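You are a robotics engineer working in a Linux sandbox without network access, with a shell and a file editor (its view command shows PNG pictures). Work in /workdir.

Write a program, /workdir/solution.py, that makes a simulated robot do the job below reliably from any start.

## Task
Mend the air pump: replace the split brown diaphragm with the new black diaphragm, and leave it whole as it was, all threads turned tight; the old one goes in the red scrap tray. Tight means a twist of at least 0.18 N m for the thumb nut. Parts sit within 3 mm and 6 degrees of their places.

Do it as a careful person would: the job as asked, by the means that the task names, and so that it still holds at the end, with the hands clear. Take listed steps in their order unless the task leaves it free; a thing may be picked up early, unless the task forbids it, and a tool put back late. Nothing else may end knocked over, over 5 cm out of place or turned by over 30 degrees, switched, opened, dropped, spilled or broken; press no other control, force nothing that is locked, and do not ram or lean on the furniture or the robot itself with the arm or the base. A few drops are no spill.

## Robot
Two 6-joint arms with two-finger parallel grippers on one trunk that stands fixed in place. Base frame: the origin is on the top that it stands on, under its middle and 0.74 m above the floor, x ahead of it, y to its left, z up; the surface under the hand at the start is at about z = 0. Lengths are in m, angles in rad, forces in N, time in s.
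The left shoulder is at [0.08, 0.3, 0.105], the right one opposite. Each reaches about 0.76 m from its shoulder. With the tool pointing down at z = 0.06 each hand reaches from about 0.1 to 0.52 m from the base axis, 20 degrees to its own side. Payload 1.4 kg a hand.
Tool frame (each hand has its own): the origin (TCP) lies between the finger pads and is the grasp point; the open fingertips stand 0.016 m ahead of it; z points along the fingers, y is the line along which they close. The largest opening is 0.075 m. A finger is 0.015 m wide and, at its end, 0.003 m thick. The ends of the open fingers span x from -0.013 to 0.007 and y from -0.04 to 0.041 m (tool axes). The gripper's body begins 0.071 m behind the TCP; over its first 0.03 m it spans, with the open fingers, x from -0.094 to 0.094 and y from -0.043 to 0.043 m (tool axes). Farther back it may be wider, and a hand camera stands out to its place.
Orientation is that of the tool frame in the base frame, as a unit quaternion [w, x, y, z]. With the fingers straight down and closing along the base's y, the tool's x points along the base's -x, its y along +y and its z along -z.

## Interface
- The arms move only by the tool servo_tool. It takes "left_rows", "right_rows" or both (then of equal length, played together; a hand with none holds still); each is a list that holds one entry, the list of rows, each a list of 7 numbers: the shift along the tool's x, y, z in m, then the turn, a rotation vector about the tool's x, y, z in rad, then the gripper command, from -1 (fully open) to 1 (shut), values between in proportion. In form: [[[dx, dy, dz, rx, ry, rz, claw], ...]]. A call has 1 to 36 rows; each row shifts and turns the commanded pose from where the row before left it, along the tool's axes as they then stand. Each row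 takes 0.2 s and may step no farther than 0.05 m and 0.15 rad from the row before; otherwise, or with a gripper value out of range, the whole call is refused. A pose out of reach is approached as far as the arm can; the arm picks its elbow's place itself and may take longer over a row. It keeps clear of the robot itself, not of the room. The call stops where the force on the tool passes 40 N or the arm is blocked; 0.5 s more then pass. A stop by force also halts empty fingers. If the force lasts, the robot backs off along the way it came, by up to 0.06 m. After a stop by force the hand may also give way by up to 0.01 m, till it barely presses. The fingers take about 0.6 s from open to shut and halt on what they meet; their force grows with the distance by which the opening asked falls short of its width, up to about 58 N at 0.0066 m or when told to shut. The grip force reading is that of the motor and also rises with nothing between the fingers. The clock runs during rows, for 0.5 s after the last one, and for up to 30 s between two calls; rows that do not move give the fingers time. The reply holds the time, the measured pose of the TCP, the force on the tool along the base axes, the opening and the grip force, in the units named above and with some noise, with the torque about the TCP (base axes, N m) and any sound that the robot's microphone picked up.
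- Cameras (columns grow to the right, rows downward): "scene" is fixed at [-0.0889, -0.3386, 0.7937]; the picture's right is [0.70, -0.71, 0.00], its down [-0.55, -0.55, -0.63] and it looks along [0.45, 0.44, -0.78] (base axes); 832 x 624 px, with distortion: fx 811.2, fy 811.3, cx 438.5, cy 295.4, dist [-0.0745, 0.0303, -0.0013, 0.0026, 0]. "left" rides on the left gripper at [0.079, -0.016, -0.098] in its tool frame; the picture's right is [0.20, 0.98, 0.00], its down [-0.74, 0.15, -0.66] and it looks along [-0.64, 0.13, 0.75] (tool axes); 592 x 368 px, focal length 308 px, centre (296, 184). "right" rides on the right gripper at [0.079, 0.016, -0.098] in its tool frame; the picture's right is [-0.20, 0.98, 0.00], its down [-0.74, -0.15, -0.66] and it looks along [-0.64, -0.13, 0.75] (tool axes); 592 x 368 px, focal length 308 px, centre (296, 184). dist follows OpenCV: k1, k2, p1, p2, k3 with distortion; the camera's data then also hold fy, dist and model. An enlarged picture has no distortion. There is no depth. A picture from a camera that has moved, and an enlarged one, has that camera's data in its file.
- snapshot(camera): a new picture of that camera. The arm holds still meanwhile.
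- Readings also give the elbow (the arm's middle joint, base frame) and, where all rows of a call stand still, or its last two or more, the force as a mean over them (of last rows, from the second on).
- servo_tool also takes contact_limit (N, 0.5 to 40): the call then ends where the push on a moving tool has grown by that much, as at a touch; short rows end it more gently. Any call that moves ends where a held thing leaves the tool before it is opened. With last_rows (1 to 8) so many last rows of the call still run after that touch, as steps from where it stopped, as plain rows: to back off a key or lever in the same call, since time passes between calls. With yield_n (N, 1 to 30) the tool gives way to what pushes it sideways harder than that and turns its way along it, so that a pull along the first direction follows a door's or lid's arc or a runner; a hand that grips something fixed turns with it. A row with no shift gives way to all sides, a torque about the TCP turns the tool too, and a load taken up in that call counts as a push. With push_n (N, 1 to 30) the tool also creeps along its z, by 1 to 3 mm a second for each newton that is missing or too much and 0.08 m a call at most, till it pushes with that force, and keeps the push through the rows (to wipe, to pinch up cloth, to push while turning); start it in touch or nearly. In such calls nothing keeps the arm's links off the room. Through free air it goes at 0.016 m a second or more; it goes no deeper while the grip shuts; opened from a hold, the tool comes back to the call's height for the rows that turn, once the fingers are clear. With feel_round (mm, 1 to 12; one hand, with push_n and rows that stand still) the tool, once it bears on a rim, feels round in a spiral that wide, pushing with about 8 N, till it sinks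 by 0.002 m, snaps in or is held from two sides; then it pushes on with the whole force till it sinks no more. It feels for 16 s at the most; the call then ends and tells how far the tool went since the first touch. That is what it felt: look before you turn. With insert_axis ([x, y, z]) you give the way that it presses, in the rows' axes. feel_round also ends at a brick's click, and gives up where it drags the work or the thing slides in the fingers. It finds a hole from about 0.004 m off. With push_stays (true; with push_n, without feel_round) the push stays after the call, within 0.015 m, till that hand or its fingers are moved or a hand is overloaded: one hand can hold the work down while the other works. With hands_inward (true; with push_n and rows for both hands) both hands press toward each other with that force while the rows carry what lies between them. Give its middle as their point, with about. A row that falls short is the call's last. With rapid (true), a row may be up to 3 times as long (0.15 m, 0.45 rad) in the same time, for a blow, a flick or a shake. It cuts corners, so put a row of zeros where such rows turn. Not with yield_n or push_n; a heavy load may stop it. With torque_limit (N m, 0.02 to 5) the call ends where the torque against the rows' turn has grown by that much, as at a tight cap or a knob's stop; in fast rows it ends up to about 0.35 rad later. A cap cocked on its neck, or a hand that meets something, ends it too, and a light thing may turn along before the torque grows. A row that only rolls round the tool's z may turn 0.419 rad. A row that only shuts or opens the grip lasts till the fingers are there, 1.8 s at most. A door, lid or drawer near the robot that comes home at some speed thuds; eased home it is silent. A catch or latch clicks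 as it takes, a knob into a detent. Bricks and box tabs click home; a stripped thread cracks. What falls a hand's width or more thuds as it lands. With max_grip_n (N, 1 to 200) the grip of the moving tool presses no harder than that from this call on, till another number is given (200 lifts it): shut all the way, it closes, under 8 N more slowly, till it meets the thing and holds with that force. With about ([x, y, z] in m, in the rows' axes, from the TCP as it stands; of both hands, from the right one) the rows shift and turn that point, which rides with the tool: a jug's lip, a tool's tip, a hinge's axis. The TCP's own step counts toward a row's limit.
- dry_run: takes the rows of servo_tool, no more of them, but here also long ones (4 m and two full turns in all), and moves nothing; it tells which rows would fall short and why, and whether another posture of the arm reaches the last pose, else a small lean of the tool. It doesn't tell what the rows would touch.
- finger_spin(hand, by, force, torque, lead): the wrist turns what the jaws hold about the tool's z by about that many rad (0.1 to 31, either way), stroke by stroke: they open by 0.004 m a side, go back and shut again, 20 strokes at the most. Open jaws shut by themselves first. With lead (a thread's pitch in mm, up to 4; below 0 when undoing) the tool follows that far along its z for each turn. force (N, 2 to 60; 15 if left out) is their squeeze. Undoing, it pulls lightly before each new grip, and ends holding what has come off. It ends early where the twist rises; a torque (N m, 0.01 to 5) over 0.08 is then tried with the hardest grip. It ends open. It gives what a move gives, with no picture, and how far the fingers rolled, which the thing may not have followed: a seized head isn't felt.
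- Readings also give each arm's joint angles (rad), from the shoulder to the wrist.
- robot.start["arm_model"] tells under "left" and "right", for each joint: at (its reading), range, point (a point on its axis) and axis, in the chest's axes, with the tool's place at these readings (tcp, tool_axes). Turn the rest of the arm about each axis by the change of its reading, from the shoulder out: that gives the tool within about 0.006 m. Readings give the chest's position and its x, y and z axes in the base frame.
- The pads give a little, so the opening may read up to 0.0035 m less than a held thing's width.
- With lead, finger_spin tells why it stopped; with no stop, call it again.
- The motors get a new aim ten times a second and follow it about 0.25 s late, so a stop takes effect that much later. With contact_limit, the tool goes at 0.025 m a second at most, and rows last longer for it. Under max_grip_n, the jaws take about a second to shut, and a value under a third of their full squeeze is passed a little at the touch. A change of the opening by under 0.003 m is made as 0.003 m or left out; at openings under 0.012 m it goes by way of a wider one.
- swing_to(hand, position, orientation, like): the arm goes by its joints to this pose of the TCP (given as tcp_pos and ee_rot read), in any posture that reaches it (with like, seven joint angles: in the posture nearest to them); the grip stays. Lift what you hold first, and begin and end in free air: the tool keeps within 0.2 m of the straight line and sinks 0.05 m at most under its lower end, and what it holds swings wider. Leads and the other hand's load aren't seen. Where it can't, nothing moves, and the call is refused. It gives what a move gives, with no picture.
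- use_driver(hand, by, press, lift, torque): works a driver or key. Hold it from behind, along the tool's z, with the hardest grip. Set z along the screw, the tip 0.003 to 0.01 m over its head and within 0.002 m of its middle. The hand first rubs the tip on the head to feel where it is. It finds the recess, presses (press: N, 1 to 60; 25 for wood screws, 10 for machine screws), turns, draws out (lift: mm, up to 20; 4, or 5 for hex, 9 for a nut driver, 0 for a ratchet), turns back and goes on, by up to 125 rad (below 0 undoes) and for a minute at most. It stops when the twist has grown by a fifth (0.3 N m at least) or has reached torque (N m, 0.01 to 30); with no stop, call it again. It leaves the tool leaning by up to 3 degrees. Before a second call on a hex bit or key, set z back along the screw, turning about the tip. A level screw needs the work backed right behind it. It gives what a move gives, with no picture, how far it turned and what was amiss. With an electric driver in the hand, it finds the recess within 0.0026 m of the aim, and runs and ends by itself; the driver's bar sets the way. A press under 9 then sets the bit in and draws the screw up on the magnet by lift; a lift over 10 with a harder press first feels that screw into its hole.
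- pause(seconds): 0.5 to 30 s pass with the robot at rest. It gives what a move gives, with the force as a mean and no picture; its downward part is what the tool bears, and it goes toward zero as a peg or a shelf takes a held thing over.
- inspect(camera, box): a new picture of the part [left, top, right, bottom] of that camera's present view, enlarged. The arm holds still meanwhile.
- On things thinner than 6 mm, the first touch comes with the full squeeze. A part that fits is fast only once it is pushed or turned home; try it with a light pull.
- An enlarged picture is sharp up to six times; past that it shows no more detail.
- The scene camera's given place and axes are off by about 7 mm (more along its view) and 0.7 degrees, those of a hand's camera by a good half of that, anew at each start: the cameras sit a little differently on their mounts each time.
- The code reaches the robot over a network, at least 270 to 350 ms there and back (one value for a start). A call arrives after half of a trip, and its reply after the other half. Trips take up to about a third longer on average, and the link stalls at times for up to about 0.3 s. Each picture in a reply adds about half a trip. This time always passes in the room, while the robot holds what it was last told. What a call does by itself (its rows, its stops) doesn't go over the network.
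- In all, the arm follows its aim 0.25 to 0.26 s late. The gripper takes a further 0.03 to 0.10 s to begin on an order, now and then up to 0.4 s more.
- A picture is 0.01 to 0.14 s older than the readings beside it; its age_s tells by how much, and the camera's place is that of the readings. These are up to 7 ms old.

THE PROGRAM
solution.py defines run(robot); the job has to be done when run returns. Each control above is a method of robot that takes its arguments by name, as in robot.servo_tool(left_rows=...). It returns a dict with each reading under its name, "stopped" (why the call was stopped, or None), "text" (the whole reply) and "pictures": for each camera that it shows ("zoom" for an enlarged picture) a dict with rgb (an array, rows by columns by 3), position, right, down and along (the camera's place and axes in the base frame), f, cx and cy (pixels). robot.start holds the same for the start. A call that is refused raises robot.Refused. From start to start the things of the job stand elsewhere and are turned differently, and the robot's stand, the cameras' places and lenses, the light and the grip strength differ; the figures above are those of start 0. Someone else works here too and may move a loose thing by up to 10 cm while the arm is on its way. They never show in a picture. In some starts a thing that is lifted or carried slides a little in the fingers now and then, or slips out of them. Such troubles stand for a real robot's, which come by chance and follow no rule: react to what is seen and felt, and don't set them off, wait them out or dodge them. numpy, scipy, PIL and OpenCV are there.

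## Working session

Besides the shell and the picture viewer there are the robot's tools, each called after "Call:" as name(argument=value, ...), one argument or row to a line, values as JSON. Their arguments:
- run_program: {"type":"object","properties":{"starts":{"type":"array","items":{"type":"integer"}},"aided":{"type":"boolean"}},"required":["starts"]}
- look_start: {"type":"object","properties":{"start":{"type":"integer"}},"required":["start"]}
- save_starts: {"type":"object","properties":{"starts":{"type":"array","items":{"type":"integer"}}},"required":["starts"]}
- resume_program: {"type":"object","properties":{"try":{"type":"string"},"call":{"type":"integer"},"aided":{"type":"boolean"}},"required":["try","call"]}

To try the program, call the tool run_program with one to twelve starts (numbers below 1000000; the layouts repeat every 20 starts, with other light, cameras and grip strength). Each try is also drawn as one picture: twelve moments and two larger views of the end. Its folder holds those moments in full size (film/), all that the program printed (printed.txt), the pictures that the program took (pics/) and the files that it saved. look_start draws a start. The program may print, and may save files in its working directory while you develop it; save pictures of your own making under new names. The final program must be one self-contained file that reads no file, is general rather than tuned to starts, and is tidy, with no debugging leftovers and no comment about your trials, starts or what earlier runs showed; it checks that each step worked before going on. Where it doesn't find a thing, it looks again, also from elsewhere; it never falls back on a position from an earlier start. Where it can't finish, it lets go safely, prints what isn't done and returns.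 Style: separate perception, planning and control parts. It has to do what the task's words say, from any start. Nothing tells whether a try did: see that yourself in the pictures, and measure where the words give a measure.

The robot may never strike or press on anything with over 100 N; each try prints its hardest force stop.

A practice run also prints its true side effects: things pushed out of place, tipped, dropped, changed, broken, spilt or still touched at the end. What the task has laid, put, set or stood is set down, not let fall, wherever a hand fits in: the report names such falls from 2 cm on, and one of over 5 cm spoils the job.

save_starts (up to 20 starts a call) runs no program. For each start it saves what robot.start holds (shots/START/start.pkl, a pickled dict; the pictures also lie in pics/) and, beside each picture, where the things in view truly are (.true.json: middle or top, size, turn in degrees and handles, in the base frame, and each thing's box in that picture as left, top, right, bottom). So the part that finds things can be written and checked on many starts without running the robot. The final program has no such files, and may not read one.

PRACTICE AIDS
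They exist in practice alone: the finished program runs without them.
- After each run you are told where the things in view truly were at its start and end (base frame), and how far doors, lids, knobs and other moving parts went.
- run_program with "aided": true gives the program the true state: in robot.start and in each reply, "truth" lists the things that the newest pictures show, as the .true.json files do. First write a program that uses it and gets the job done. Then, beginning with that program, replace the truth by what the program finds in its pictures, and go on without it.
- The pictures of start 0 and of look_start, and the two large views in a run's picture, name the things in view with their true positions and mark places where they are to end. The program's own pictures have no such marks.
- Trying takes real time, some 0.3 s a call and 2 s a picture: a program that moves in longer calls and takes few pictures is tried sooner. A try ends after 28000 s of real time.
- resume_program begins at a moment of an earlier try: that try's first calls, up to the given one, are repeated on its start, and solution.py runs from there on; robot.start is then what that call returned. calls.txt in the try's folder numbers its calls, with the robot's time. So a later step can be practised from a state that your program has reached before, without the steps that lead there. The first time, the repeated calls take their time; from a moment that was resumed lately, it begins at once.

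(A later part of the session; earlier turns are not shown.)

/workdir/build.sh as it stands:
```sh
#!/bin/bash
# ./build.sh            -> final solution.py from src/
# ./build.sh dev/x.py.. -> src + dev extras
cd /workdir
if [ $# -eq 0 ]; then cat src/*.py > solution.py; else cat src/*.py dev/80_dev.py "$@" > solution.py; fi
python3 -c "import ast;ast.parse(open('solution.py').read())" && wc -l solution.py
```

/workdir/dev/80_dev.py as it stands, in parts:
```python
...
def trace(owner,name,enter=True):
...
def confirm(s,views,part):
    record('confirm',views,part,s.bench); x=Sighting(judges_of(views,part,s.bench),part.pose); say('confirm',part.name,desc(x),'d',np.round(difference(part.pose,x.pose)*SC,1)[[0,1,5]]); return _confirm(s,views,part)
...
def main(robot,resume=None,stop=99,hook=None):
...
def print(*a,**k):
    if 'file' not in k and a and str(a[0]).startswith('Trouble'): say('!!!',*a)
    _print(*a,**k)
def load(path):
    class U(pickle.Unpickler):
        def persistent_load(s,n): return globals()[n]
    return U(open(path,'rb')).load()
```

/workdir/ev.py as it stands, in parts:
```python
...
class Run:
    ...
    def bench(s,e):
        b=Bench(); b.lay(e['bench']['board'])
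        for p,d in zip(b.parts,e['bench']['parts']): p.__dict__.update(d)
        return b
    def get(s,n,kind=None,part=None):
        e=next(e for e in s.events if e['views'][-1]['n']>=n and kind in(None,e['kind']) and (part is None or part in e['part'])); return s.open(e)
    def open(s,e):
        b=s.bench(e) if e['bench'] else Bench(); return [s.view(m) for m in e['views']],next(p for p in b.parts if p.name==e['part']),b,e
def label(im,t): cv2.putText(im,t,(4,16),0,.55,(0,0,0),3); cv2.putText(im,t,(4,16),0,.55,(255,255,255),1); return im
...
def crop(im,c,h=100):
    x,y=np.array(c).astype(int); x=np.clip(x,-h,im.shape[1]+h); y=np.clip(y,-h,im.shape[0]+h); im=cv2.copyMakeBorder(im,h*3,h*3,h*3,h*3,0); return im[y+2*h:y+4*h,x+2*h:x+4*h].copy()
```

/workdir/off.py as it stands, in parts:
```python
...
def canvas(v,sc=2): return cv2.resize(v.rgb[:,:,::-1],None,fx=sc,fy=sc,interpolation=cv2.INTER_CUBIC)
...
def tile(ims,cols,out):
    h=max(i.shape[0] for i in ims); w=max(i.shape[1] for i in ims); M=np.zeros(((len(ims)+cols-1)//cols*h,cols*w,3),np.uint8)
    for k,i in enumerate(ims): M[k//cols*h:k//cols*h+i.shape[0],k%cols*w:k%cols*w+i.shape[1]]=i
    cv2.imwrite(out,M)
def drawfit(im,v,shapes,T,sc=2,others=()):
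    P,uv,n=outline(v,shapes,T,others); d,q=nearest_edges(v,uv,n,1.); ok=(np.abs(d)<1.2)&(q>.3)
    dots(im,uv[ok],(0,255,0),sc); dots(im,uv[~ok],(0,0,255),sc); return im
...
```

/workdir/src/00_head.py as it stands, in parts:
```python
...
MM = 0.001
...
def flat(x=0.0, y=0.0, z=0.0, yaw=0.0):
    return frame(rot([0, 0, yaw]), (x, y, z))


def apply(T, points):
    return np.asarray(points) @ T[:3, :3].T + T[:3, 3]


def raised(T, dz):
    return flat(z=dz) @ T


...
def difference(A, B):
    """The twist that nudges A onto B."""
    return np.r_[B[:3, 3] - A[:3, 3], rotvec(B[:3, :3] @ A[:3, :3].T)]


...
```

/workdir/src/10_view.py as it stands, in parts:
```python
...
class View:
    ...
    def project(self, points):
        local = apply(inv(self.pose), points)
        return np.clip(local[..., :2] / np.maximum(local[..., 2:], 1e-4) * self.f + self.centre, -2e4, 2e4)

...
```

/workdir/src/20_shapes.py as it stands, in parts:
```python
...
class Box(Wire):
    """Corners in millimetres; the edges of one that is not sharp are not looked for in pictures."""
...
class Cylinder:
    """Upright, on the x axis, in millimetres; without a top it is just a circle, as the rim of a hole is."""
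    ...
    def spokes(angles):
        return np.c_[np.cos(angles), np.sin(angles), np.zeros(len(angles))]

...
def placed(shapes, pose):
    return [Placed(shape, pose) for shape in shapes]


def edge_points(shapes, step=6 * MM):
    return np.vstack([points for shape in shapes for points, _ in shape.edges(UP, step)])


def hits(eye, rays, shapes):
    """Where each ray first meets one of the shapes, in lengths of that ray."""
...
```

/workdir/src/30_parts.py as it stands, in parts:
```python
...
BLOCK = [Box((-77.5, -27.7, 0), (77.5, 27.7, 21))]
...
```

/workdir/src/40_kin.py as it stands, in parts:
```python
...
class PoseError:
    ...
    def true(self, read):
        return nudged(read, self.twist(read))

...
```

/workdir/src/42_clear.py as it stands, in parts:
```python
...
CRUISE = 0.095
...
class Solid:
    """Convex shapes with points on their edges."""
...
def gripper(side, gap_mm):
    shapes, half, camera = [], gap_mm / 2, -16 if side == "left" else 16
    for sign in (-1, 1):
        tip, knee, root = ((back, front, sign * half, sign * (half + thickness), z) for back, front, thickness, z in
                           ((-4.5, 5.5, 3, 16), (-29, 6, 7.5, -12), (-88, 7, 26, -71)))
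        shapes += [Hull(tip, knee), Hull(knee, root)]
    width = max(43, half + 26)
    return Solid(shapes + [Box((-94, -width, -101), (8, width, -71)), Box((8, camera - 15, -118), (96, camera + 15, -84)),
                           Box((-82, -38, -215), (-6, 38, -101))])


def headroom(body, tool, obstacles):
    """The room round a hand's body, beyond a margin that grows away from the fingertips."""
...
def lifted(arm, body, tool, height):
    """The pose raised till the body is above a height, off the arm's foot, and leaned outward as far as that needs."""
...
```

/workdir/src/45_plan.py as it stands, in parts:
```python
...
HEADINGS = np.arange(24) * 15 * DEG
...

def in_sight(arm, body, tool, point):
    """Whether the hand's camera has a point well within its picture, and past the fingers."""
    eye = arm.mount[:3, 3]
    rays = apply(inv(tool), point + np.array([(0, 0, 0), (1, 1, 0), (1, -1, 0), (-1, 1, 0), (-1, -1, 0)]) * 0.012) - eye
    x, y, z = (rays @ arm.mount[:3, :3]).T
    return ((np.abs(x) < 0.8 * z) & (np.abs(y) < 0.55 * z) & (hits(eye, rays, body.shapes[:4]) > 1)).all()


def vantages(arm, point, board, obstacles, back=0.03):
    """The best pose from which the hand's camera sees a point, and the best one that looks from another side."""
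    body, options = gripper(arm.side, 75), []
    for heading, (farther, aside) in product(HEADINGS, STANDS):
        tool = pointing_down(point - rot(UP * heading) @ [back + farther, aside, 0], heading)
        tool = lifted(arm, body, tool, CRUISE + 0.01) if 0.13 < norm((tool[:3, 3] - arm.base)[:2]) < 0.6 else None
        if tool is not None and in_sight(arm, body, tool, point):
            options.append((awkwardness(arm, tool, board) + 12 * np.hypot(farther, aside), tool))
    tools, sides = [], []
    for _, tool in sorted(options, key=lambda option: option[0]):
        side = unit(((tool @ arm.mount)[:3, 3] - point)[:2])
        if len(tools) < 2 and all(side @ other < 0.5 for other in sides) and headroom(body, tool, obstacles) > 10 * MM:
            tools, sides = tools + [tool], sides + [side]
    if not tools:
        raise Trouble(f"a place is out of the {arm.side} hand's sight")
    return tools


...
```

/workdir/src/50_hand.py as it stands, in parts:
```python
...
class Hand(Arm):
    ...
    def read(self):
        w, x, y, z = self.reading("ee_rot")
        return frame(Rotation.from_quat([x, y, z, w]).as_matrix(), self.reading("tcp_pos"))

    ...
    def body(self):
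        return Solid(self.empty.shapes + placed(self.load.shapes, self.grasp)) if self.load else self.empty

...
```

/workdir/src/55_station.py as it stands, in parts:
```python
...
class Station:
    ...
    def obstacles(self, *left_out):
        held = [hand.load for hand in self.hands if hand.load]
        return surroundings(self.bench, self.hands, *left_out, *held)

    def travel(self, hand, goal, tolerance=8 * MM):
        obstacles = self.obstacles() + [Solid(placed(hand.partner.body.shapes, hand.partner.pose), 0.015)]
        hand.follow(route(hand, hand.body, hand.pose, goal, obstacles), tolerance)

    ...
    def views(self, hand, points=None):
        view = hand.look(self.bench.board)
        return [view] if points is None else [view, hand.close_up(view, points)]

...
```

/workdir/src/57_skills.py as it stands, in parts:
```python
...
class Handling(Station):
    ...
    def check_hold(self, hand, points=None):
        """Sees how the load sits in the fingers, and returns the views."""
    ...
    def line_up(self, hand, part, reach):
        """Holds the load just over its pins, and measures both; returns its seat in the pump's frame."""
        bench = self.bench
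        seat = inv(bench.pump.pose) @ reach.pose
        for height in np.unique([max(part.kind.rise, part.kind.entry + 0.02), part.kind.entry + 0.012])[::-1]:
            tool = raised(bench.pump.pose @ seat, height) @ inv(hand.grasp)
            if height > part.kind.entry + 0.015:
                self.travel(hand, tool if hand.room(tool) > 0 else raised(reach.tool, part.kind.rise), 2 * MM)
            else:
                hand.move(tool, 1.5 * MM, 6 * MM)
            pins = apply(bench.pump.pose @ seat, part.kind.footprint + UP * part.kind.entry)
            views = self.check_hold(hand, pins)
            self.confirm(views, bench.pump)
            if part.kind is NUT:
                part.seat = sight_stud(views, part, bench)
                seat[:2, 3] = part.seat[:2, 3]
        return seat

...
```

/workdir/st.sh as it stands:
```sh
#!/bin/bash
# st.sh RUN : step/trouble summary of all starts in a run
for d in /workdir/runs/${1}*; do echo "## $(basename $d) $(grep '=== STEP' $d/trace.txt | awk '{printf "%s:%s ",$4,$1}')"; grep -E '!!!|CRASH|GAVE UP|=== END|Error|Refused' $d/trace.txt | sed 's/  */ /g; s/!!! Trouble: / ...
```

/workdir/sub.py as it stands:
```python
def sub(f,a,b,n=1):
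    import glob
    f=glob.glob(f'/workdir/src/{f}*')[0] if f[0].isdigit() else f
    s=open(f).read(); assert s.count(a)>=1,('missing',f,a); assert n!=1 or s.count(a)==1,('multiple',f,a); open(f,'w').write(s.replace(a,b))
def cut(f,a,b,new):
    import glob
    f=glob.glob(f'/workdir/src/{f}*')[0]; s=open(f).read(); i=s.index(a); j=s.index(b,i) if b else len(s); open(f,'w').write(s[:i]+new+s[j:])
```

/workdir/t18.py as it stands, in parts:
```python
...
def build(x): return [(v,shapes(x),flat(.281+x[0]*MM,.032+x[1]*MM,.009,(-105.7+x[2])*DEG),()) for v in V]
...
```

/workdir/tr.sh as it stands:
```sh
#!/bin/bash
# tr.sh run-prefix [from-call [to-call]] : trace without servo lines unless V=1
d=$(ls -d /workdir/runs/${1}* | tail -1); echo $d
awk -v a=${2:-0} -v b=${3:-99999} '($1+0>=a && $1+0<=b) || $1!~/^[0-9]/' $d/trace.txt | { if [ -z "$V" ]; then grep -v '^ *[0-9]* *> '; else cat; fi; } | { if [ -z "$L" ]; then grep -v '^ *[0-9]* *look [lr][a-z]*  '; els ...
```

```bash
cd /workdir; cat hs.py | cut -c1-220; cat sub.py all.sh; ls runs/040_start21 | head -30; du -sh runs; df -h . | tail -1
```

```text
# offline kinematic harness: python3 hs.py [-v] layouts...   (vision stubbed, belief == truth)
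import os; os.environ['OMP_NUM_THREADS']='1'
import glob,pickle,json,sys,time,traceback,types
exec(''.join(open(f).read() for f in sorted(glob.glob('/workdir/src/*.py'))))
np.set_printoptions(precision=2,suppress=True,linewidth=200)
V='-v' in sys.argv
def things(s):
    d={}
    for c in('left','right','scene'):
        for t in json.load(open(f'/workdir/shots/{s}/pics/000_{c}.true.json'))['things']: d[t['name']]=t
    return d
def ypr(T): return np.round(Rotation.from_matrix(T[:3,:3]@np.diag([-1.,1,-1])).as_euler('ZYX',degrees=True)).astype(int)
def ps(T): return f"({T[0,3]*1e3:.0f},{T[1,3]*1e3:.0f},{T[2,3]*1e3:.0f})y{yaw_of(T)/DEG:.0f}t{tilt_of(T)/DEG:.0f}"
class Sim:
    class Refused(Exception): pass
    def __init__(s,start):
        s.start=start; s.state={k:v for k,v in start.items() if k!='pictures'}; s.n=0; s.log=[]; s.job=None; s.near=9; s.pulling=False
    def note(s,*a):
        s.log.append(' '.join(map(str,a)))
        if V: print(s.n,*a)
    def dry_run(s,**k): return dict(text='ok')
    def servo_tool(s,**k):
        s.n+=1; side='left' if 'left_rows' in k else 'right'; h=s.job.hands[side=='right']; rows=k[side+'_rows'][0]
        T=h.read if h.aim is None else None; text=''
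        if 'rapid' not in k: assert all(norm(r[:3])<=.05 and norm(r[3:6])<=.15 for r in rows)
        if h.aim is None:
            for r in rows:
                T=T@frame(rot(r[3:6]),r[:3]); room=h.kinematics.inverse(T)[1]
                if room<-.09: s.note('!short',side,ps(T),round(room,2)); break
            if not s.pulling:
                sp=[np.vstack([np.linspace(c[:27].mean(0),c[27:].mean(0),5) for c in g.limbs(t)]) for g,t in((h,T),(h.partner,h.partner.read))]
                s.near=min(s.near,cKDTree(sp[0]).query(sp[1])[0].min())
            x,y,z,w=Rotation.from_matrix(T[:3,:3]).as_quat(); s.state[side+'_ee_rot']=[w,x,y,z]; s.state[side+'_tcp_pos']=list(T[:3,3])
        else: text='heard: pop snap'
        g=rows[-1][6]; gap=.0375*(1-g)
        if g==1:
            b=s.job.bench
            for p in b.parts[:6]:
                if p is h.load or not p.lost and norm(apply(inv(h.pose)@b.pose_of(p),p.kind.pinch)[1:]-[0,.009])<.016 and abs(apply(inv(h.pose)@b.pose_of(p),p.kind.pinch)[0])<(.07 if p.period else .015) and not(p.sits is
        s.state[side+'_finger_gap']=gap; s.state[side+'_wrist_torque']=[0,0,.5 if h.aim is not None else 0]
        return dict(s.state,stopped=None,text=text)
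def fakeview(h):
    v=types.SimpleNamespace(tool=h.pose,pose=h.pose@h.mount); v.eye=v.pose[:3,3]
    if h.load: h.load.pose=h.pose@h.grasp
    h.robot.n+=1; return v
Hand.look=lambda h,b:fakeview(h); Hand.close_up=lambda h,v,p:v; Hand.picture=fakeview
def _cal(s,h):
    s.travel(h,next(iter(corner_vantages(h,s.bench.board))),.02); h.calibrated=True
Station.calibrate=_cal
class Sighting:
    def __init__(s,judges,guess,*a): s.pose=guess; s.good=True; s.score=1; s.found=50
def judges_of(views,part,bench): return [types.SimpleNamespace(view=v) for v in views]
def search(views,part,bench): return Sighting(None,part.pose)
def sight_seated(views,part,bench): return Sighting(None,bench.pump.pose@part.sits)
def sight_held(views,part,tool,*a): return Sighting(None,tool)
def sight_stud(views,nut,bench): return nut.seat
def pump_stays_down(*a): return True
def covers(*a): return False
def Likeness(*a): return lambda pose:(1,1)
def _over(s): return None
Station.overview=_over
def _unscrew(s,nut):
    nut.sits=raised(nut.seat,THREAD)
    for hand,plan in islice(s.strokes(nut,False),1):
        s.robot.note('strokes',hand.side,round((plan.high-plan.low)/DEG),'lean',round(np.arccos(-plan.grasp[2,2])/DEG))
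        s.grip(hand,nut,30); hand.turn(s.bench.pose_of(nut)[:3,3],plan.high-plan.low); s.lift_nut(hand,nut)
Job.unscrew=_unscrew
def _fit(s,nut):
    if nut.sits is None: s.start_nut(nut)
    for hand,plan in islice(s.strokes(nut,True),1):
        s.grip(hand,nut,30); hand.turn(s.bench.pose_of(nut)[:3,3],plan.low-plan.high); hand.open(.041); hand.move(raised(hand.pose,.025)); nut.sits=nut.seat
Job.fit_nut=_fit
def wrapm(cls,name,before=None,after=None):
    f=getattr(cls,name)
    def g(s,*a,**k):
        if before: before(s,*a)
        r=f(s,*a,**k)
        if after: after(s,*a)
        return r
    setattr(cls,name,g)
wrapm(Handling,'pick',lambda s,p,plan:s.robot.note('pick',p.name,plan.arm.side[0],ps(plan.pick.pose),ypr(plan.pick.tool)))
def settle(s,hand,reach,rise):
    p=s._p
    if not p.period and not is_upright(p.pose):
        t=tilt_of(p.pose); yaw=np.arctan2(p.pose[1,2],p.pose[0,2]); lv=s.bench.level(p.pose[:3,3])
        p.pose=p.resting(*p.pose[:2,3],lv,yaw,0 if t<(55 if p.kind is not NUT else 35)*DEG else 131*DEG if t>105*DEG else np.pi/2)
wrapm(Handling,'set_down',lambda s,h,r,rise:(setattr(s,'_p',h.load),s.robot.note('down',h.load.name,ps(r.pose),ypr(r.tool))),settle)
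wrapm(Handling,'engage',lambda s,h,p,r:s.robot.note('engage',p.name,h.side[0],ypr(r.tool)))
wrapm(Job,'hold_down',lambda s,h:s.robot.note('hold',h.arm.side[0],h.spot*1e3,ypr(h.tool)))
wrapm(Job,'pull_off',lambda s:setattr(s.robot,'pulling',True),lambda s:setattr(s.robot,'pulling',False))
def world(s):
    d=things(s); sim=Sim(pickle.load(open(f'/workdir/shots/{s}/start.pkl','rb'))); job=sim.job=Job(sim)
    b=d['grey project board']; bench=job.bench; bench.lay(flat(*b['centre'][:2],0,b['yaw']*DEG)); c=d['air pump chassis']; bench.pump.pose=flat(*c['centre'][:2],.009,c['yaw']*DEG)
    t=d.get('red scrap tray'); bench.tray.pose=flat(*t['centre'][:2],.009,t['yaw']*DEG) if t else bench.board@flat(.215,-.06,.009)
    n=d.get('new black diaphragm')
    if n:
        tl=n['tilt']*DEG; bench.new.pose=bench.new.resting(*n['centre'][:2],.009 if tl==0 else 0,{5:np.pi,6:np.pi}.get(s,n['yaw']*DEG),tl)
    else: bench.new.pose=bench.board@flat(-.2,-.08,.009)
    for p in bench.parts: p.lost=False
    return sim,job
def play(s,prepare=None,first=0):
    sim,job=world(s); t=time.time(); k=0
    if prepare: prepare(job)
    try:
        for k,(name,step) in list(enumerate(job.steps()))[first:]:
            if V: print('==',name)
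            step()
        job.rest_both(); res='ok'
    except Trouble as e: res=f'FAIL step {k}: {e}'; V and traceback.print_exc()
    print(s,res,f'{time.time()-t:.0f}s near{sim.near*1e3:.0f} picks',sum(l.startswith('pick') for l in sim.log),[l for l in sim.log if l[0]=='!'][:2] or '',flush=True)
    return sim,job
if sys.argv[0].endswith('hs.py'):
    for s in [int(a) for a in sys.argv[1:] if a!='-v']: play(s)
def sub(f,a,b,n=1):
    import glob
    f=glob.glob(f'/workdir/src/{f}*')[0] if f[0].isdigit() else f
    s=open(f).read(); assert s.count(a)>=1,('missing',f,a); assert n!=1 or s.count(a)==1,('multiple',f,a); open(f,'w').write(s.replace(a,b))
def cut(f,a,b,new):
    import glob
    f=glob.glob(f'/workdir/src/{f}*')[0]; s=open(f).read(); i=s.index(a); j=s.index(b,i) if b else len(s); open(f,'w').write(s[:i]+new+s[j:])
#!/bin/bash
cd /workdir; (python3 hs.py 0 1 2 3 4 5 6 7 8 9 > /tmp/a.txt 2>&1 &  python3 hs.py 10 11 12 13 14 15 16 17 18 19 > /tmp/b.txt 2>&1; wait); cat /tmp/a.txt /tmp/b.txt | cut -c1-220
calls.txt
events.pkl
film
film.png
pics
printed.txt
solution.py
step0.ck
step1.ck
step2.ck
step3.ck
step4.ck
step5.ck
step6.ck
step7.ck
step8.ck
trace.txt
1.3G	runs
/dev/vda        252G  3.0G   79G   4% /
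```

```bash
cd /workdir; cat > /tmp/e.py <<'EOF'
from sub import *
cut('45','def in_sight(','def vantages(','''def in_sight(arm, body, tool, points):
    """The share of the points that the hand's camera has well within its picture, past the fingers and their load."""
    eye = arm.mount[:3, 3]
    rays = apply(inv(tool), points) - eye
    x, y, z = (rays @ arm.mount[:3, :3]).T
    return ((np.abs(x) < 0.85 * z) & (np.abs(y) < 0.55 * z) & (hits(eye, rays, body.shapes[1:]) > 1)).mean()


def beside(arm, body, tool, points, obstacles):
    """The pose near this one from which the hand's camera sees most of the points."""
    tools = [lifted(arm, body, tool @ flat(x, y), CRUISE) for x in (-0.05, 0, 0.05, 0.1) for y in (-0.12, -0.085, 0.085, 0.12)]
    tools = [pose for pose in tools if pose is not None and headroom(body, pose, obstacles) > 5 * MM]
    return max(tools, default=tool,
               key=lambda pose: in_sight(arm, body, pose, points) - 2 * norm(difference(pose, tool)[:3]))


''')
sub('45','''    body, options = gripper(arm.side, 75), []
    for heading, (farther''','''    body, options, patch = gripper(arm.side, 75), [], point + Cylinder.spokes(HEADINGS[::6]) * 0.02
    for heading, (farther''')
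sub('45','in_sight(arm, body, tool, point):','in_sight(arm, body, tool, patch) == 1:')
sub('42','''    shapes, half, camera = [], gap_mm / 2, -16 if side == "left" else 16
''','''    """The hand's shapes, of which the first is its camera."""
    half, camera = gap_mm / 2, -16 if side == "left" else 16
    shapes = [Box((8, camera - 15, -118), (96, camera + 15, -84))]
''')
sub('42','''    return Solid(shapes + [Box((-94, -width, -101), (8, width, -71)), Box((8, camera - 15, -118), (96, camera + 15, -84)),
                           Box((-82, -38, -215), (-6, 38, -101))])''','''    return Solid(shapes + [Box((-94, -width, -101), (8, width, -71)), Box((-82, -38, -215), (-6, 38, -101))])''')
sub('57','''        seat = inv(bench.pump.pose) @ reach.pose
        for height''','''        seat, points = inv(bench.pump.pose) @ reach.pose, apply(bench.pump.pose, edge_points(BLOCK, 0.02))
        blind = in_sight(hand, hand.body, raised(reach.tool, part.kind.rise), points) < 0.25
        if blind:
            self.travel(hand, beside(hand, hand.body, raised(reach.tool, part.kind.rise), points, self.obstacles()))
            self.confirm(self.views(hand, points), bench.pump)
        for height''')
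sub('57','''            views = self.check_hold(hand, pins)
            self.confirm(views, bench.pump)
''','''            views = self.check_hold(hand, pins)
            if not blind:
                self.confirm(views, bench.pump)
''')
EOF
python3 /tmp/e.py; cat > dev/r.py <<'EOF'
def run(robot): main(robot,resume=RES)
EOF
cat > res.sh <<'EOF'
#!/bin/bash
# res.sh RUN_startS STEP [stop] : build a dev solution resuming at that checkpoint; prints the call number
cd /workdir; d=$(ls -d /workdir/runs/${1}* | tail -1)
echo "def run(robot): main(robot,resume='$d/step$2.ck',stop=${3:-99})" > dev/r.py; ./build.sh dev/r.py $4
echo $(basename $d) call $(grep "=== STEP $2 " $d/trace.txt | head -1 | awk '{print $1}')
EOF
chmod +x res.sh; ./res.sh 040_start32 8; python3 hs.py -v 12 | tail -12
```

```text
2488 solution.py
040_start32 call 409
166 engage lever r [-61   0   0]
== put back the cover
178 pick cover r (411,-135,9)y-61t0 [-61   0   0]
189 engage cover r [-61   0   0]
== screw on and tighten the thumb nut 1
203 pick thumb nut 1 r (301,-133,9)y-61t0 [-61   0   0]
214 engage thumb nut 1 r [-61   0   0]
== screw on and tighten the thumb nut 2
231 pick thumb nut 2 r (245,-192,9)y29t0 [29  0  0]
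241 engage thumb nut 2 r [59  0  0]
== check the pump
12 ok 24s near347 picks 7 
```

Call:
resume_program(
  try="040_start32",
  call=409,
  aided=true,
)

```text
start 32: the program ran to its end; ended at 948 s after 117 calls; force stops 0; side effects: ap nut1 is still touched; picture: runs/043_start32/film.png
truly, at the start (base frame, m): air pump chassis middle [0.357, -0.276, 0.043], turned -61.0 degrees; air pump cover middle [0.357, -0.276, 0.049], turned -61.0 degrees; thumb nut middle [0.325, -0.219, 0.075], turned -61.0 degrees; thumb nut middle [0.389, -0.334, 0.075], turned -61.0 degrees; scrap top [0.291, -0.438, 0.013], turned -91.0 degrees; orange towel middle [0.439, 0.269, 0.022], its own corners [[0.529, 0.28, 0.003], [0.446, 0.369, 0.003], [0.355, 0.38, 0.022], [0.358, 0.141, 0.005]], 30% lying open; grey project board middle [0.354, -0.224, 0.005], turned -91.0 degrees; red scrap tray middle [0.291, -0.438, 0.02], turned -91.0 degrees; air pump leaflet middle [0.632, -0.148, 0.133], turned -86.0 degrees
truly, at the end (base frame, m): air pump chassis middle [0.358, -0.277, 0.043], turned -61.0 degrees; air pump cover middle [0.359, -0.277, 0.049], turned -61.0 degrees; thumb nut middle [0.322, -0.192, 0.017], turned 97.0 degrees; thumb nut middle [0.326, -0.219, 0.08], turned -6.0 degrees; split brown diaphragm middle [0.293, -0.437, 0.026], turned 59.0 degrees; scrap top [0.291, -0.438, 0.013], turned -91.0 degrees; grey project board middle [0.354, -0.224, 0.005], turned -91.0 degrees; orange towel middle [0.439, 0.269, 0.022], its own corners [[0.529, 0.28, 0.003], [0.446, 0.369, 0.003], [0.355, 0.38, 0.022], [0.358, 0.141, 0.005]], 30% lying open; red scrap tray middle [0.291, -0.438, 0.02], turned -91.0 degrees; air pump leaflet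 middle [0.632, -0.148, 0.133], turned -86.0 degrees
                                                                                                                                                                                                                                                                                                                                                                                                                                                                                                                                                                                                                                                                                                                                                                                                                                                                                                                                                                                                                                                                                                                                                                                                                                                                                                                                                                                                                                                                                                                                                                                                                                                                                                                                                                                                                                                                                                                                                                                                                                                                                                                                                                                                                                                                                                                                                                                                                                           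                                                                                                                                                       .
```

```bash
cd /workdir; ./st.sh 043; ./tr.sh 043 | head -120
```

```text
## 043_start32 8:409 9:444 
 x 473 the thumb nut 1 is not to be seen where it was.
 x 526 CRASH Traceback (most recent call last):
 x if not job.attempt(job.find_lost,steps[k][1]): say('GAVE UP'); print('GAVE UP at',k); break
 TypeError: can't multiply sequence by non-int of type 'numpy.bool'
/workdir/runs/043_start32
 409 === STEP 8 put back the cover real 629s cpu 1s
 409 find_lost 
 409 fetch cover
 409 plan_transfer cover right -> transfer right c0.0 reach c0.0 (405.4,-133.0,9.0) y-60.7 t0.0 tool[-60.7 0. 0.] 
 409 pick cover transfer right c0.0 reach c0.0 (405.4,-133.0,9.0) y-60.7 t0.0 tool[-60.7 0. 0.]
 409 approach right cover (405.4,-133.0,38.0) y119.3 t180.0
 412 confirm cover L0.96 S0.97 n134 v0.69 (405.4,-132.9,9.0) y-60.7 t0.0 d [0. 0.1 0.]
 414 confirm cover L0.96 S0.98 n160 v0.75 (405.3,-133.1,9.0) y-60.7 t0.0 d [-0.1 -0.1 -0.1]
 416 confirm cover L0.93 S0.97 n175 v0.74 (405.2,-133.1,9.0) y-60.8 t0.0 d [-0.1 -0. -0.1]
 423 held cover gap55.9 [0.4 0.1 28.9] L0.95 S0.96 n154 [-0.1 0.1 -0.4 0.4] | slip L0.95 S0.96 n155 [-0.3 0.1 -0.3 0.4]
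 423 reach_for right -> reach c0.0 (353.6,-274.9,31.0) y-61.0 t0.0 tool[-61. -0.7 -0.4] 
 423 engage right cover reach c0.0 (353.6,-274.9,31.0) y-61.0 t0.0 tool[-61. -0.7 -0.4]
 423 line_up right cover reach c0.0 (353.6,-274.9,31.0) y-61.0 t0.0 tool[-61. -0.7 -0.4]
 426 confirm pump L0.63 S0.71 n687 v0.90 (353.8,-275.2,9.0) y-61.1 t0.0 d [0.2 -0.3 -0.1]
 431 held cover gap55.9 [0.4 0.1 28.9] L0.93 S0.96 n309 [0.4 0.2 4.3 -0.2] | slip L0.94 S0.96 n309 [0.5 0.2 4.3 -0.2]
 435 held cover gap55.9 [0.4 0.1 28.9] L0.94 S0.98 n318 [0.4 0.2 4.4 -0.1] | slip L0.94 S0.98 n316 [0.6 0.2 4.3 -0.2]
 435 = -> (-0.0,0.0,22.0) y0.0 t0.0 [1.3s]
 439 = -> (353.8,-275.2,31.0) y-61.1 t0.0 [1.7s]
 440 let_go right cover
 444 confirm pump L0.99 S0.85 n283 v0.75 (354.4,-275.8,9.0) y-61.0 t0.0 d [0.6 -0.6 0.1]
 444 seated cover L0.99 S0.96 n291 [0.1 0.1 0.5 0.1 0.5 -0.1]
 444 === STEP 9 screw on and tighten the thumb nut 1 real 676s cpu 4s
 444 find_lost 
 444 start_nut thumb nut 1
 444 fetch thumb nut 1
 444 plan_transfer thumb nut 1 right -> transfer right c0.1 reach c0.1 (296.9,-133.1,9.1) y-60.7 t1.5 tool[-60.7 1.5 0.] 
 444 pick thumb nut 1 transfer right c0.1 reach c0.1 (296.9,-133.1,9.1) y-60.7 t1.5 tool[-60.7 1.5 0.]
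 444 approach right thumb nut 1 (297.2,-133.5,28.6) y119.3 t178.5
 447 confirm thumb nut 1 L0.88 S0.74 n51 v1.00 (297.0,-132.9,9.1) y-60.7 t1.5 d [0. 0.2 0.]
 449 confirm thumb nut 1 L0.88 S0.76 n60 v1.00 (296.8,-133.0,9.1) y-60.7 t1.5 d [-0.1 -0.1 0.]
 451 confirm thumb nut 1 L0.88 S0.72 n62 v1.00 (297.0,-132.7,9.2) y-60.7 t1.5 d [0.1 0.3 0.]
 455 held thumb nut 1 gap24.6 [0.1 0.2 18.4] L0.89 S0.51 n28 [-0.1 0.1 0.1 0.] | slip L0.92 S0.72 n37 [-1.8 -0.2 2.6 -3.4]
 455 reach_for right -> reach c0.2 (322.4,-218.1,67.0) y-76.0 t0.0 tool[-76.5 3.6 -1.3] 
 455 engage right thumb nut 1 reach c0.2 (322.4,-218.1,67.0) y-76.0 t0.0 tool[-76.5 3.6 -1.3]
 455 line_up right thumb nut 1 reach c0.2 (322.4,-218.1,67.0) y-76.0 t0.0 tool[-76.5 3.6 -1.3]
 459 held thumb nut 1 gap24.6 [-2.8 0. 20.9] L0.89 S0.40 n96 [-0.1 -0. -0.1 0.2] | slip L0.88 S0.41 n99 [0.2 0. -0.7 1.3]
 459 confirm pump L0.78 S0.75 n494 v0.53 (354.0,-274.6,9.0) y-61.1 t0.0 d [-0.4 1.2 -0.1]
 459 stud [-66.33 0.07 58.] 
 462 held thumb nut 1 gap24.6 [-2.8 0. 20.9] L0.89 S0.39 n93 [-0. 0. -0.1 0.1] | slip L0.88 S0.43 n102 [0.8 0.2 -2.2 3.2]
 462 confirm pump L0.77 S0.75 n409 v0.50 (354.0,-274.5,9.0) y-61.1 t0.0 d [0. 0.1 0.]
 462 stud [-66.28 0.04 58.] 
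 462 = -> (-66.3,0.0,58.0) y-15.0 t0.0 [1.0s]
 468 = -> (322.0,-216.5,67.0) y-76.1 t0.0 [1.6s]
 469 plan_strokes thumb nut 1 right -> strokes right c0.0 -82..118 lean0 
 473 confirm pump L0.98 S0.47 n59 v0.14 (354.0,-275.7,9.0) y-61.2 t0.0 d [-0.1 -1.2 -0.1]
 473 seated thumb nut 1 NONE
 473 !!! Trouble: the thumb nut 1 is not to be seen where it was.
 473 make_safe 
 474 find_lost 
 475 overview False (349.9,-222.1,0.0) y-90.7 t0.0 [5.23 0.05 -0.15]
 475 search thumb nut 1 -> L0.96 S0.46 n20 v0.76 (241.9,-193.2,9.0) y0.0 t0.0 
 475 start_nut thumb nut 1
 475 fetch thumb nut 1
 475 examine thumb nut 1
 477 search thumb nut 1 -> L0.98 S0.73 n39 v0.85 (242.4,-191.9,9.0) y0.0 t0.0 
 480 search thumb nut 1 -> L0.96 S0.85 n44 v0.88 (242.5,-191.6,9.0) y0.0 t0.0 
 481 search thumb nut 1 -> L0.99 S0.44 n176 v0.94 (242.5,-191.9,9.0) y0.0 t0.0 
 481 plan_transfer thumb nut 1 right -> transfer right c0.0 reach c0.0 (242.5,-191.9,9.0) y30.0 t0.0 tool[30. 0. -0.] 
 481 pick thumb nut 1 transfer right c0.0 reach c0.0 (242.5,-191.9,9.0) y30.0 t0.0 tool[30. 0. -0.]
 481 approach right thumb nut 1 (242.5,-191.9,28.5) y-150.0 t180.0
 483 confirm thumb nut 1 L0.98 S0.66 n45 v0.90 (242.4,-192.0,9.0) y0.0 t0.0 d [-0.1 -0.1 0.]
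 485 confirm thumb nut 1 L0.98 S0.77 n59 v0.89 (242.7,-191.8,9.0) y0.0 t0.0 d [0.3 0.2 0.]
 489 confirm thumb nut 1 L0.98 S0.73 n62 v0.88 (242.7,-191.8,9.0) y0.0 t0.0 d [-0. 0. 0.]
 494 held thumb nut 1 gap24.4 [0.6 0. 20.7] L0.89 S0.81 n44 [-0.2 -0.1 0. 0.2] | slip L0.91 S0.87 n45 [-1.5 -0.3 1.9 1.5]
 494 reach_for right -> reach c0.0 (322.1,-217.6,67.0) y118.8 t0.0 tool[118.6 -0.6 -0.1] 
 494 engage right thumb nut 1 reach c0.0 (322.1,-217.6,67.0) y118.8 t0.0 tool[118.6 -0.6 -0.1]
 494 line_up right thumb nut 1 reach c0.0 (322.1,-217.6,67.0) y118.8 t0.0 tool[118.6 -0.6 -0.1]
 498 held thumb nut 1 gap24.4 [0.6 0. 20.7] L0.81 S0.41 n95 [-0.2 0. 0.2 0.4] | slip L0.83 S0.57 n130 [-1.7 -0.2 1.8 2.3]
 498 confirm pump L0.96 S0.74 n210 v0.15 (353.9,-275.4,9.0) y-61.1 t0.0 d [-0.1 0.3 0.1]
 498 stud [-66.35 0.22 58.] 
 502 held thumb nut 1 gap24.4 [-0.3 -0.2 22.4] L0.82 S0.57 n138 [-0.1 -0.1 0.2 -0.1] | slip L0.83 S0.58 n142 [-0.4 -0.1 0.6 -0.]
 502 confirm pump L0.96 S0.71 n191 v0.14 (353.9,-275.4,9.0) y-61.1 t0.0 d [0. -0. 0.]
 502 stud [-66.43 0.23 58.] 
 502 = -> (-66.4,0.2,58.0) y180.0 t0.0 
 508 held thumb nut 1 gap24.4 [-0.3 -0.2 22.4] L0.78 S0.82 n44 [-0.1 -0.1 0. 0.1] | slip L0.79 S0.90 n49 [-0.9 -0.1 0.3 2.6]
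 510 held thumb nut 1 gap24.4 [-0.3 -0.2 22.4] L0.78 S0.86 n46 [-0.1 -0. 0. 0.1] | slip L0.80 S0.87 n47 [-1. -0.1 0.4 2.4]
 512 held thumb nut 1 gap24.4 [-0.3 -0.2 22.4] L0.78 S0.88 n47 [-0.1 -0.1 0.1 0.] | slip L0.79 S0.87 n47 [-0.8 -0.1 0.3 2.5]
 514 held thumb nut 1 gap24.4 [-0.3 -0.2 22.4] L0.78 S0.88 n47 [-0.1 -0.1 0.1 0.] | slip L0.80 S0.91 n49 [-0.8 -0.1 0.5 1.9]
 516 held thumb nut 1 gap24.4 [-0.3 -0.2 22.4] L0.79 S0.88 n47 [-0.1 -0.1 0.1 0.] | slip L0.80 S0.89 n48 [-0.9 -0.1 0.3 2.4]
 518 held thumb nut 1 gap24.4 [-0.3 -0.2 22.4] L0.78 S0.86 n46 [-0.1 -0.1 0.1 0.] | slip L0.80 S0.87 n47 [-1. -0.1 0.4 2.4]
 518 = -> (322.0,-217.2,67.0) y118.9 t0.0 [3.0s]
 519 plan_strokes thumb nut 1 right -> strokes right c0.0 -82..118 lean0 
 523 confirm pump L0.96 S0.77 n97 v0.14 (354.2,-275.7,9.0) y-61.0 t0.0 d [0.3 -0.2 0.1]
 523 seated thumb nut 1 L0.90 S0.79 n67 [-0.2 -0.1 6.3 -0.1 -0.7 -0.]
 526 CRASH Traceback (most recent call last):
  File "solution.py", line 2475, in main
    if not job.attempt(job.find_lost,steps[k][1]): say('GAVE UP'); print('GAVE UP at',k); break
           ~~~~~~~~~~~^^^^^^^^^^^^^^^^^^^^^^^^^^^
  File "solution.py", line 2337, in attempt
    action()
    ~~~~~~^^
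  File "solution.py", line 2303, in fit_nut
    idle += [hand.reading("wrist_torque")[2]] * (not snug and lift_of(nut) > 2.2 * MM)
            ~~~~~~~~~~~~~~~~~~~~~~~~~~~~~~~~~~^~~~~~~~~~~~~~~~~~~~~~~~~~~~~~~~~~~~~~~~
TypeError: can't multiply sequence by non-int of type 'numpy.bool'
```

```bash
cd /workdir; cat off.py | cut -c1-200; V=1 L=1 ./tr.sh 043 451 473 | grep -v 'confirm\|plan_\|reach_for\|engage\|line_up'; python3 - <<'EOF'
import json,glob,collections
import numpy as np
c=collections.defaultdict(list)
for s in range(60):
    d={}
    for cam in('left','right','scene'):
        for t in json.load(open(f'/workdir/shots/{s}/pics/000_{cam}.true.json'))['things']: d[t['name']]=t
    b=d.get('grey project board')
    for n,t in d.items():
        if not any(k in n for k in('pump','nut','diaphragm','scrap','board')): c[n].append((s,np.round(t.get('centre',t.get('top',[0,0,0])),2).tolist(),round(b['centre'][1],2)))
for n,v in c.items(): print(n,v[:6])
EOF
```

```text
import glob,pickle,json,sys,time
exec(''.join(open(f).read() for f in sorted(glob.glob('/workdir/src/*.py')))+open('/workdir/dev/80_dev.py').read())
def loadlog(run): return pickle.load(open(glob.glob(f'/workdir/runs/{run}*/log.pkl')[0],'rb'))
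def mkview(e):
    T=e['given']; v=View(dict(f=e['f'],cx=e['centre'][0]+.5,cy=e['centre'][1]+.5,rgb=e['rgb'],right=T[:3,0],down=T[:3,1],along=T[:3,2],position=T[:3,3])); v.pose=e['pose'].copy(); v.registered=e['regi
def canvas(v,sc=2): return cv2.resize(v.rgb[:,:,::-1],None,fx=sc,fy=sc,interpolation=cv2.INTER_CUBIC)
def dots(im,uv,col,sc=2,r=10):
    for u in uv:
        if np.abs(u).max()<5000: cv2.circle(im,tuple(int(x) for x in((u+.5)*sc-.5)*16),r,col,-1,cv2.LINE_AA,4)
def drawgrid(im,v,B,sc=2):
    P=[[x,y,.009] for x in np.arange(-.28,.281,.04) for y in np.arange(-.145,.145,.004)]+[[x,y,.009] for y in np.arange(-.115,.13,.04) for x in np.arange(-.3,.3,.004)]
    dots(im,v.project(apply(B,P)),(255,0,255),sc,9)
def tile(ims,cols,out):
    h=max(i.shape[0] for i in ims); w=max(i.shape[1] for i in ims); M=np.zeros(((len(ims)+cols-1)//cols*h,cols*w,3),np.uint8)
    for k,i in enumerate(ims): M[k//cols*h:k//cols*h+i.shape[0],k%cols*w:k%cols*w+i.shape[1]]=i
    cv2.imwrite(out,M)
def drawfit(im,v,shapes,T,sc=2,others=()):
    P,uv,n=outline(v,shapes,T,others); d,q=nearest_edges(v,uv,n,1.); ok=(np.abs(d)<1.2)&(q>.3)
    dots(im,uv[ok],(0,255,0),sc); dots(im,uv[~ok],(0,0,255),sc); return im
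def paramfit(x0,sig,build,reaches=(4,3,2,1.5,1,1,1)):
    """build(x)-> list of (view,shapes,T,others); fits params by edge distance"""
    x=np.array(x0,float); sig=np.array(sig,float)
    for reach in reaches:
        H=np.diag(sig**-2.); g=-(x-x0)/sig**2; base=build(x); pert=[build(x+np.eye(len(x))[k]*sig[k]*1e-4) for k in range(len(x))]
        for j,(v,sh,T,oth) in enumerate(base):
            eye=apply(inv(T),v.eye); step=max(3*norm(eye)/v.f,.0004)*1.0137
            def pts(v,sh,T):
                eye=apply(inv(T),v.eye); e=[e for s in sh for e in s.edges(eye,step)]; return [np.vstack(c) for c in zip(*e)]
            P,D=pts(v,sh,T); keep=visible(v,apply(T,P),oth)&~hidden(P,eye,sh); P,D=P[keep],D[keep]
            uv=v.project(apply(T,P)); a=v.project(apply(T,P+1e-4*D))-uv; a/=norm(a,axis=1,keepdims=True)+1e-12; n=a[:,::-1]*[-1,1]
            d,q=nearest_edges(v,uv,n,reach); J=np.zeros((len(P),len(x)))
            for k in range(len(x)):
                v2,s2,T2,_=pert[k][j]; P2=pts(v2,s2,T2)[0]
                if len(P2)==len(keep): J[:,k]=((v2.project(apply(T2,P2[keep]))-uv)*n).sum(1)/(sig[k]*1e-4)
            J[np.abs(J*sig).max(1)>3000]=0
            w=J.T*q/(1+(d/reach)**2)**2/4; H+=w@J; g+=w@d
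        x=x+np.linalg.solve(H,g)
    return x,np.sqrt(np.diag(inv(H)))
def reposed(v,T): w=copy(v); w.pose=T; return w
/workdir/runs/043_start32
 451 look right [297. -134.1 28.4] [-60.5 1.6 -0.] innov [0.8 -0.9 0.1 0.2 0. -0.2] grey [5.3 0.08 -0.16]
 452 > r 1r max_grip_n=30 [294.4 -134.7 28.4] F [-0.3 -0.4 1.7] Mz -0.11 gap 24.6 
 453 look right [292.2 -136.1 27.6] [-61.1 1.6 -1.3] innov [-0.1 0.6 0.1 0. 0. 0.1] grey [5.3 0.08 -0.16]
 454 > r 5r [296.8 -134.4 55.] F [-0.1 0.4 -0.6] Mz -0.02 gap 24.6 
 455 look right [294.1 -135.4 53.8] [-60.6 1.5 -1.] innov [0.2 0.7 -0.3 0. -0.1 0.1] grey [5.32 0.08 -0.16]
 455 held thumb nut 1 gap24.6 [0.1 0.2 18.4] L0.89 S0.51 n28 [-0.1 0.1 0.1 0.] | slip L0.92 S0.72 n37 [-1.8 -0.2 2.6 -3.4]
 456 > r 11r [329.2 -215.8 119.5] F [1.3 0.3 0.4] Mz -0.05 gap 24.6 
 457 > r 1r [326.3 -215.5 118.7] F [1.1 0.5 -0.4] Mz 0.0 gap 24.6 
 458 look right [322.4 -215.7 117.4] [-76.2 3.8 -1.3] innov [0.2 0.5 -0.3 -0.2 0. 0.1] grey [5.31 0.08 -0.16]
 459 held thumb nut 1 gap24.6 [-2.8 0. 20.9] L0.89 S0.40 n96 [-0.1 -0. -0.1 0.2] | slip L0.88 S0.41 n99 [0.2 0. -0.7 1.3]
 459 stud [-66.33 0.07 58.] 
 460 > r 2r [324.7 -213.7 109.7] F [2.6 0.1 -0.8] Mz 0.07 gap 24.6 
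 461 look right [321.4 -214.9 108.8] [-77. 3.6 -1.3] innov [0.5 -0.6 0. 0.1 -0. -0.3] grey [5.32 0.08 -0.16]
 462 held thumb nut 1 gap24.6 [-2.8 0. 20.9] L0.89 S0.39 n93 [-0. 0. -0.1 0.1] | slip L0.88 S0.43 n102 [0.8 0.2 -2.2 3.2]
 462 stud [-66.28 0.04 58.] 
 462 = -> (-66.3,0.0,58.0) y-15.0 t0.0 [1.0s]
 463 > r 10r [325. -213.2 102.8] F [-0.8 -0.9 0.6] Mz -0.01 gap 24.6 
 464 look right [322. -214.1 102.1] [-76.8 3.5 -1.] innov [0.6 0.4 0.1 0.1 -0.1 0.1] grey [5.34 0.08 -0.16]
 465 > r 5r [326.3 -213.8 99.7] F [-1.2 -1. 0.6] Mz 0.01 gap 24.6 
 466 look right [323. -214.1 99.] [-76.3 3.5 -0.9] innov [0.4 0.8 -0. -0.1 -0. 0.1] grey [5.27 0.08 -0.16]
 467 > r 10r [325.4 -213.7 95.3] F [0.3 -0.1 3.4] Mz -0.03 gap 24.6 
 468 look right [322.2 -214.6 94.9] [-76.5 3.2 -1.2] innov [0.5 -0. 0.2 0.1 -0. -0.2] grey [5.28 0.08 -0.16]
 468 = -> (322.0,-216.5,67.0) y-76.1 t0.0 [1.6s]
 469 > r 1r [324.2 -214.1 93.5] F [0.3 -0.5 1.2] Mz -0.01 gap 40.7 
 470 > r 1r [326.7 -215.2 92.2] F [4.6 -0.9 1.2] Mz 0.09 gap 40.7 
 471 > r 12r rapid=True [327.1 -214. 88.] F [1.1 1.3 0.4] Mz -0.07 gap 40.7 
 472 > r 1r [327.9 -214.8 90.9] F [-3.5 -0.7 -1.5] Mz -0.03 gap 40.7 
 473 look right [322.5 -216.8 93.1] [117.7 0.5 0.3] innov [0.7 0.7 0.4 -0.1 0.1 0.1] grey [5.35 0.08 -0.16]
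 473 seated thumb nut 1 NONE
 473 !!! Trouble: the thumb nut 1 is not to be seen where it was.
 473 make_safe 
  File "solution.py", line 2475, in main
    if not job.attempt(job.find_lost,steps[k][1]): say('GAVE UP'); print('GAVE UP at',k); break
           ~~~~~~~~~~~^^^^^^^^^^^^^^^^^^^^^^^^^^^
  File "solution.py", line 2337, in attempt
    action()
    ~~~~~~^^
  File "solution.py", line 2303, in fit_nut
    idle += [hand.reading("wrist_torque")[2]] * (not snug and lift_of(nut) > 2.2 * MM)
            ~~~~~~~~~~~~~~~~~~~~~~~~~~~~~~~~~~^~~~~~~~~~~~~~~~~~~~~~~~~~~~~~~~~~~~~~~~
TypeError: can't multiply sequence by non-int of type 'numpy.bool'

orange towel [(0, [0.44, 0.52, 0.02], 0.03), (1, [0.39, 0.57, 0.02], 0.08), (2, [0.39, 0.57, 0.02], 0.1), (3, [0.39, 0.57, 0.02], 0.1), (4, [0.39, 0.57, 0.02], 0.09), (5, [0.39, 0.57, 0.02], 0.1)]
cream laundry basket [(0, [0.59, -0.68, 0.04], 0.03), (1, [0.54, -0.64, 0.04], 0.08), (2, [0.54, -0.64, 0.04], 0.1), (3, [0.54, -0.64, 0.04], 0.1), (4, [0.54, -0.64, 0.04], 0.09), (5, [0.54, -0.64, 0.04], 0.1)]
teal t-shirt [(1, [0.54, -0.66, 0.05], 0.08), (2, [0.54, -0.66, 0.05], 0.1), (3, [0.54, -0.66, 0.05], 0.1), (4, [0.54, -0.66, 0.05], 0.09), (5, [0.54, -0.66, 0.05], 0.1), (13, [0.54, -0.66, 0.05], 0.1)]
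water mill leaflet [(41, [0.37, -0.52, -0.22], 0.08)]
```

```bash
cd /workdir; V=1 L=1 ./tr.sh 043 444 452 | grep '>\|look'; V=1 L=1 ./tr.sh 043 483 494 | grep '>\|look'; cat > t50.py <<'EOF'
exec(open('ev.py').read())
r=Run('043'); ims=[]
for n in (455,459,462,498):
    vs,p,b,e=r.get(n,'held')
    v=vs[-1]; sc=2 if len(vs)>1 else 4
    im=canvas(v,sc); drawfit(im,v,placed(p.shapes,e['grasp']),e['tool'],sc)
    ims.append(label(crop(im,v.project(apply(e['tool']@e['grasp'],[0,0,.008]))*sc,170),str(n)))
tile(ims,4,'v/a.png')
EOF
python3 t50.py
```

```text
 444 plan_transfer thumb nut 1 right -> transfer right c0.1 reach c0.1 (296.9,-133.1,9.1) y-60.7 t1.5 tool[-60.7 1.5 0.] 
 445 > r 1r [358.1 -275.9 92.] F [0.4 -0.1 0.6] Mz -0.02 gap 40.7 
 446 > r 10r [299.2 -132.5 78.3] F [2.3 1.6 1.4] Mz -0.05 gap 40.7 
 447 look right [296.2 -133.8 77.4] [-60.8 1. 0.5] innov [-0.3 0.2 -0.3 0.1 -0.1 0.1] grey [5.25 0.08 -0.16]
 448 > r 3r [301.9 -131.9 52.3] F [-1.5 0.2 0.2] Mz -0.04 gap 40.7 
 449 look right [299.1 -133.2 51.3] [-60.4 1.5 -0.] innov [0.1 -0.1 -0.1 -0.1 0. 0.1] grey [5.25 0.08 -0.16]
 450 > r 2r [299. -132.1 29.1] F [-0.3 -0.4 0.6] Mz 0.0 gap 40.7 
 451 look right [297. -134.1 28.4] [-60.5 1.6 -0.] innov [0.8 -0.9 0.1 0.2 0. -0.2] grey [5.3 0.08 -0.16]
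 452 > r 1r max_grip_n=30 [294.4 -134.7 28.4] F [-0.3 -0.4 1.7] Mz -0.11 gap 24.6 
    idle += [hand.reading("wrist_torque")[2]] * (not snug and lift_of(nut) > 2.2 * MM)
 483 look right [243.4 -193.5 79.7] [30.1 -0.4 -0.1] innov [0.5 -0.8 -0.1 -0.1 0.1 -0.2] grey [5.27 0.08 -0.16]
 484 > r 3r [246.1 -192.3 49.6] F [1.7 0.5 2.2] Mz -0.02 gap 40.7 
 485 look right [242.4 -193.7 50.3] [30.1 0.2 0.] innov [0.8 -1.3 -0.1 -0.1 -0. 0.] grey [5.33 0.08 -0.16]
 486 > r 2r [248. -190.6 27.2] F [0.7 0. 1.3] Mz 0.04 gap 40.7 
 487 > r 1r [246.3 -192.1 26.2] F [1.3 -0.3 1.1] Mz 0.0 gap 40.7 
 488 > r 1r [245.5 -191.8 27.] F [-0.4 -0.6 0.2] Mz -0.01 gap 40.7 
 489 look right [242.3 -193. 27.6] [30. 0.4 0.] innov [0.7 -0.8 -0.3 0.1 -0.1 -0.] grey [5.26 0.08 -0.16]
 490 > r 1r [246.4 -191.3 28.] F [0.3 -0.6 -0.5] Mz 0.0 gap 40.7 
 491 > r 1r max_grip_n=30 [247.2 -191. 29.1] F [3.5 2.8 1.] Mz -0.03 gap 24.4 
 492 look right [243.2 -191.8 29.5] [29.9 -0.3 -0.1] innov [-0.1 -0.2 0. -0.1 0.1 0.2] grey [5.34 0.08 -0.16]
 493 > r 5r [246.5 -191.5 57.] F [-0.6 -0.8 -0.7] Mz -0.02 gap 24.4 
 494 look right [242.5 -192.4 57.5] [30. -0.4 -0.1] innov [0.6 -0.5 0.1 0. -0.1 0.1] grey [5.28 0.08 -0.16]
 494 reach_for right -> reach c0.0 (322.1,-217.6,67.0) y118.8 t0.0 tool[118.6 -0.6 -0.1] 
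    idle += [hand.reading("wrist_torque")[2]] * (not snug and lift_of(nut) > 2.2 * MM)
```

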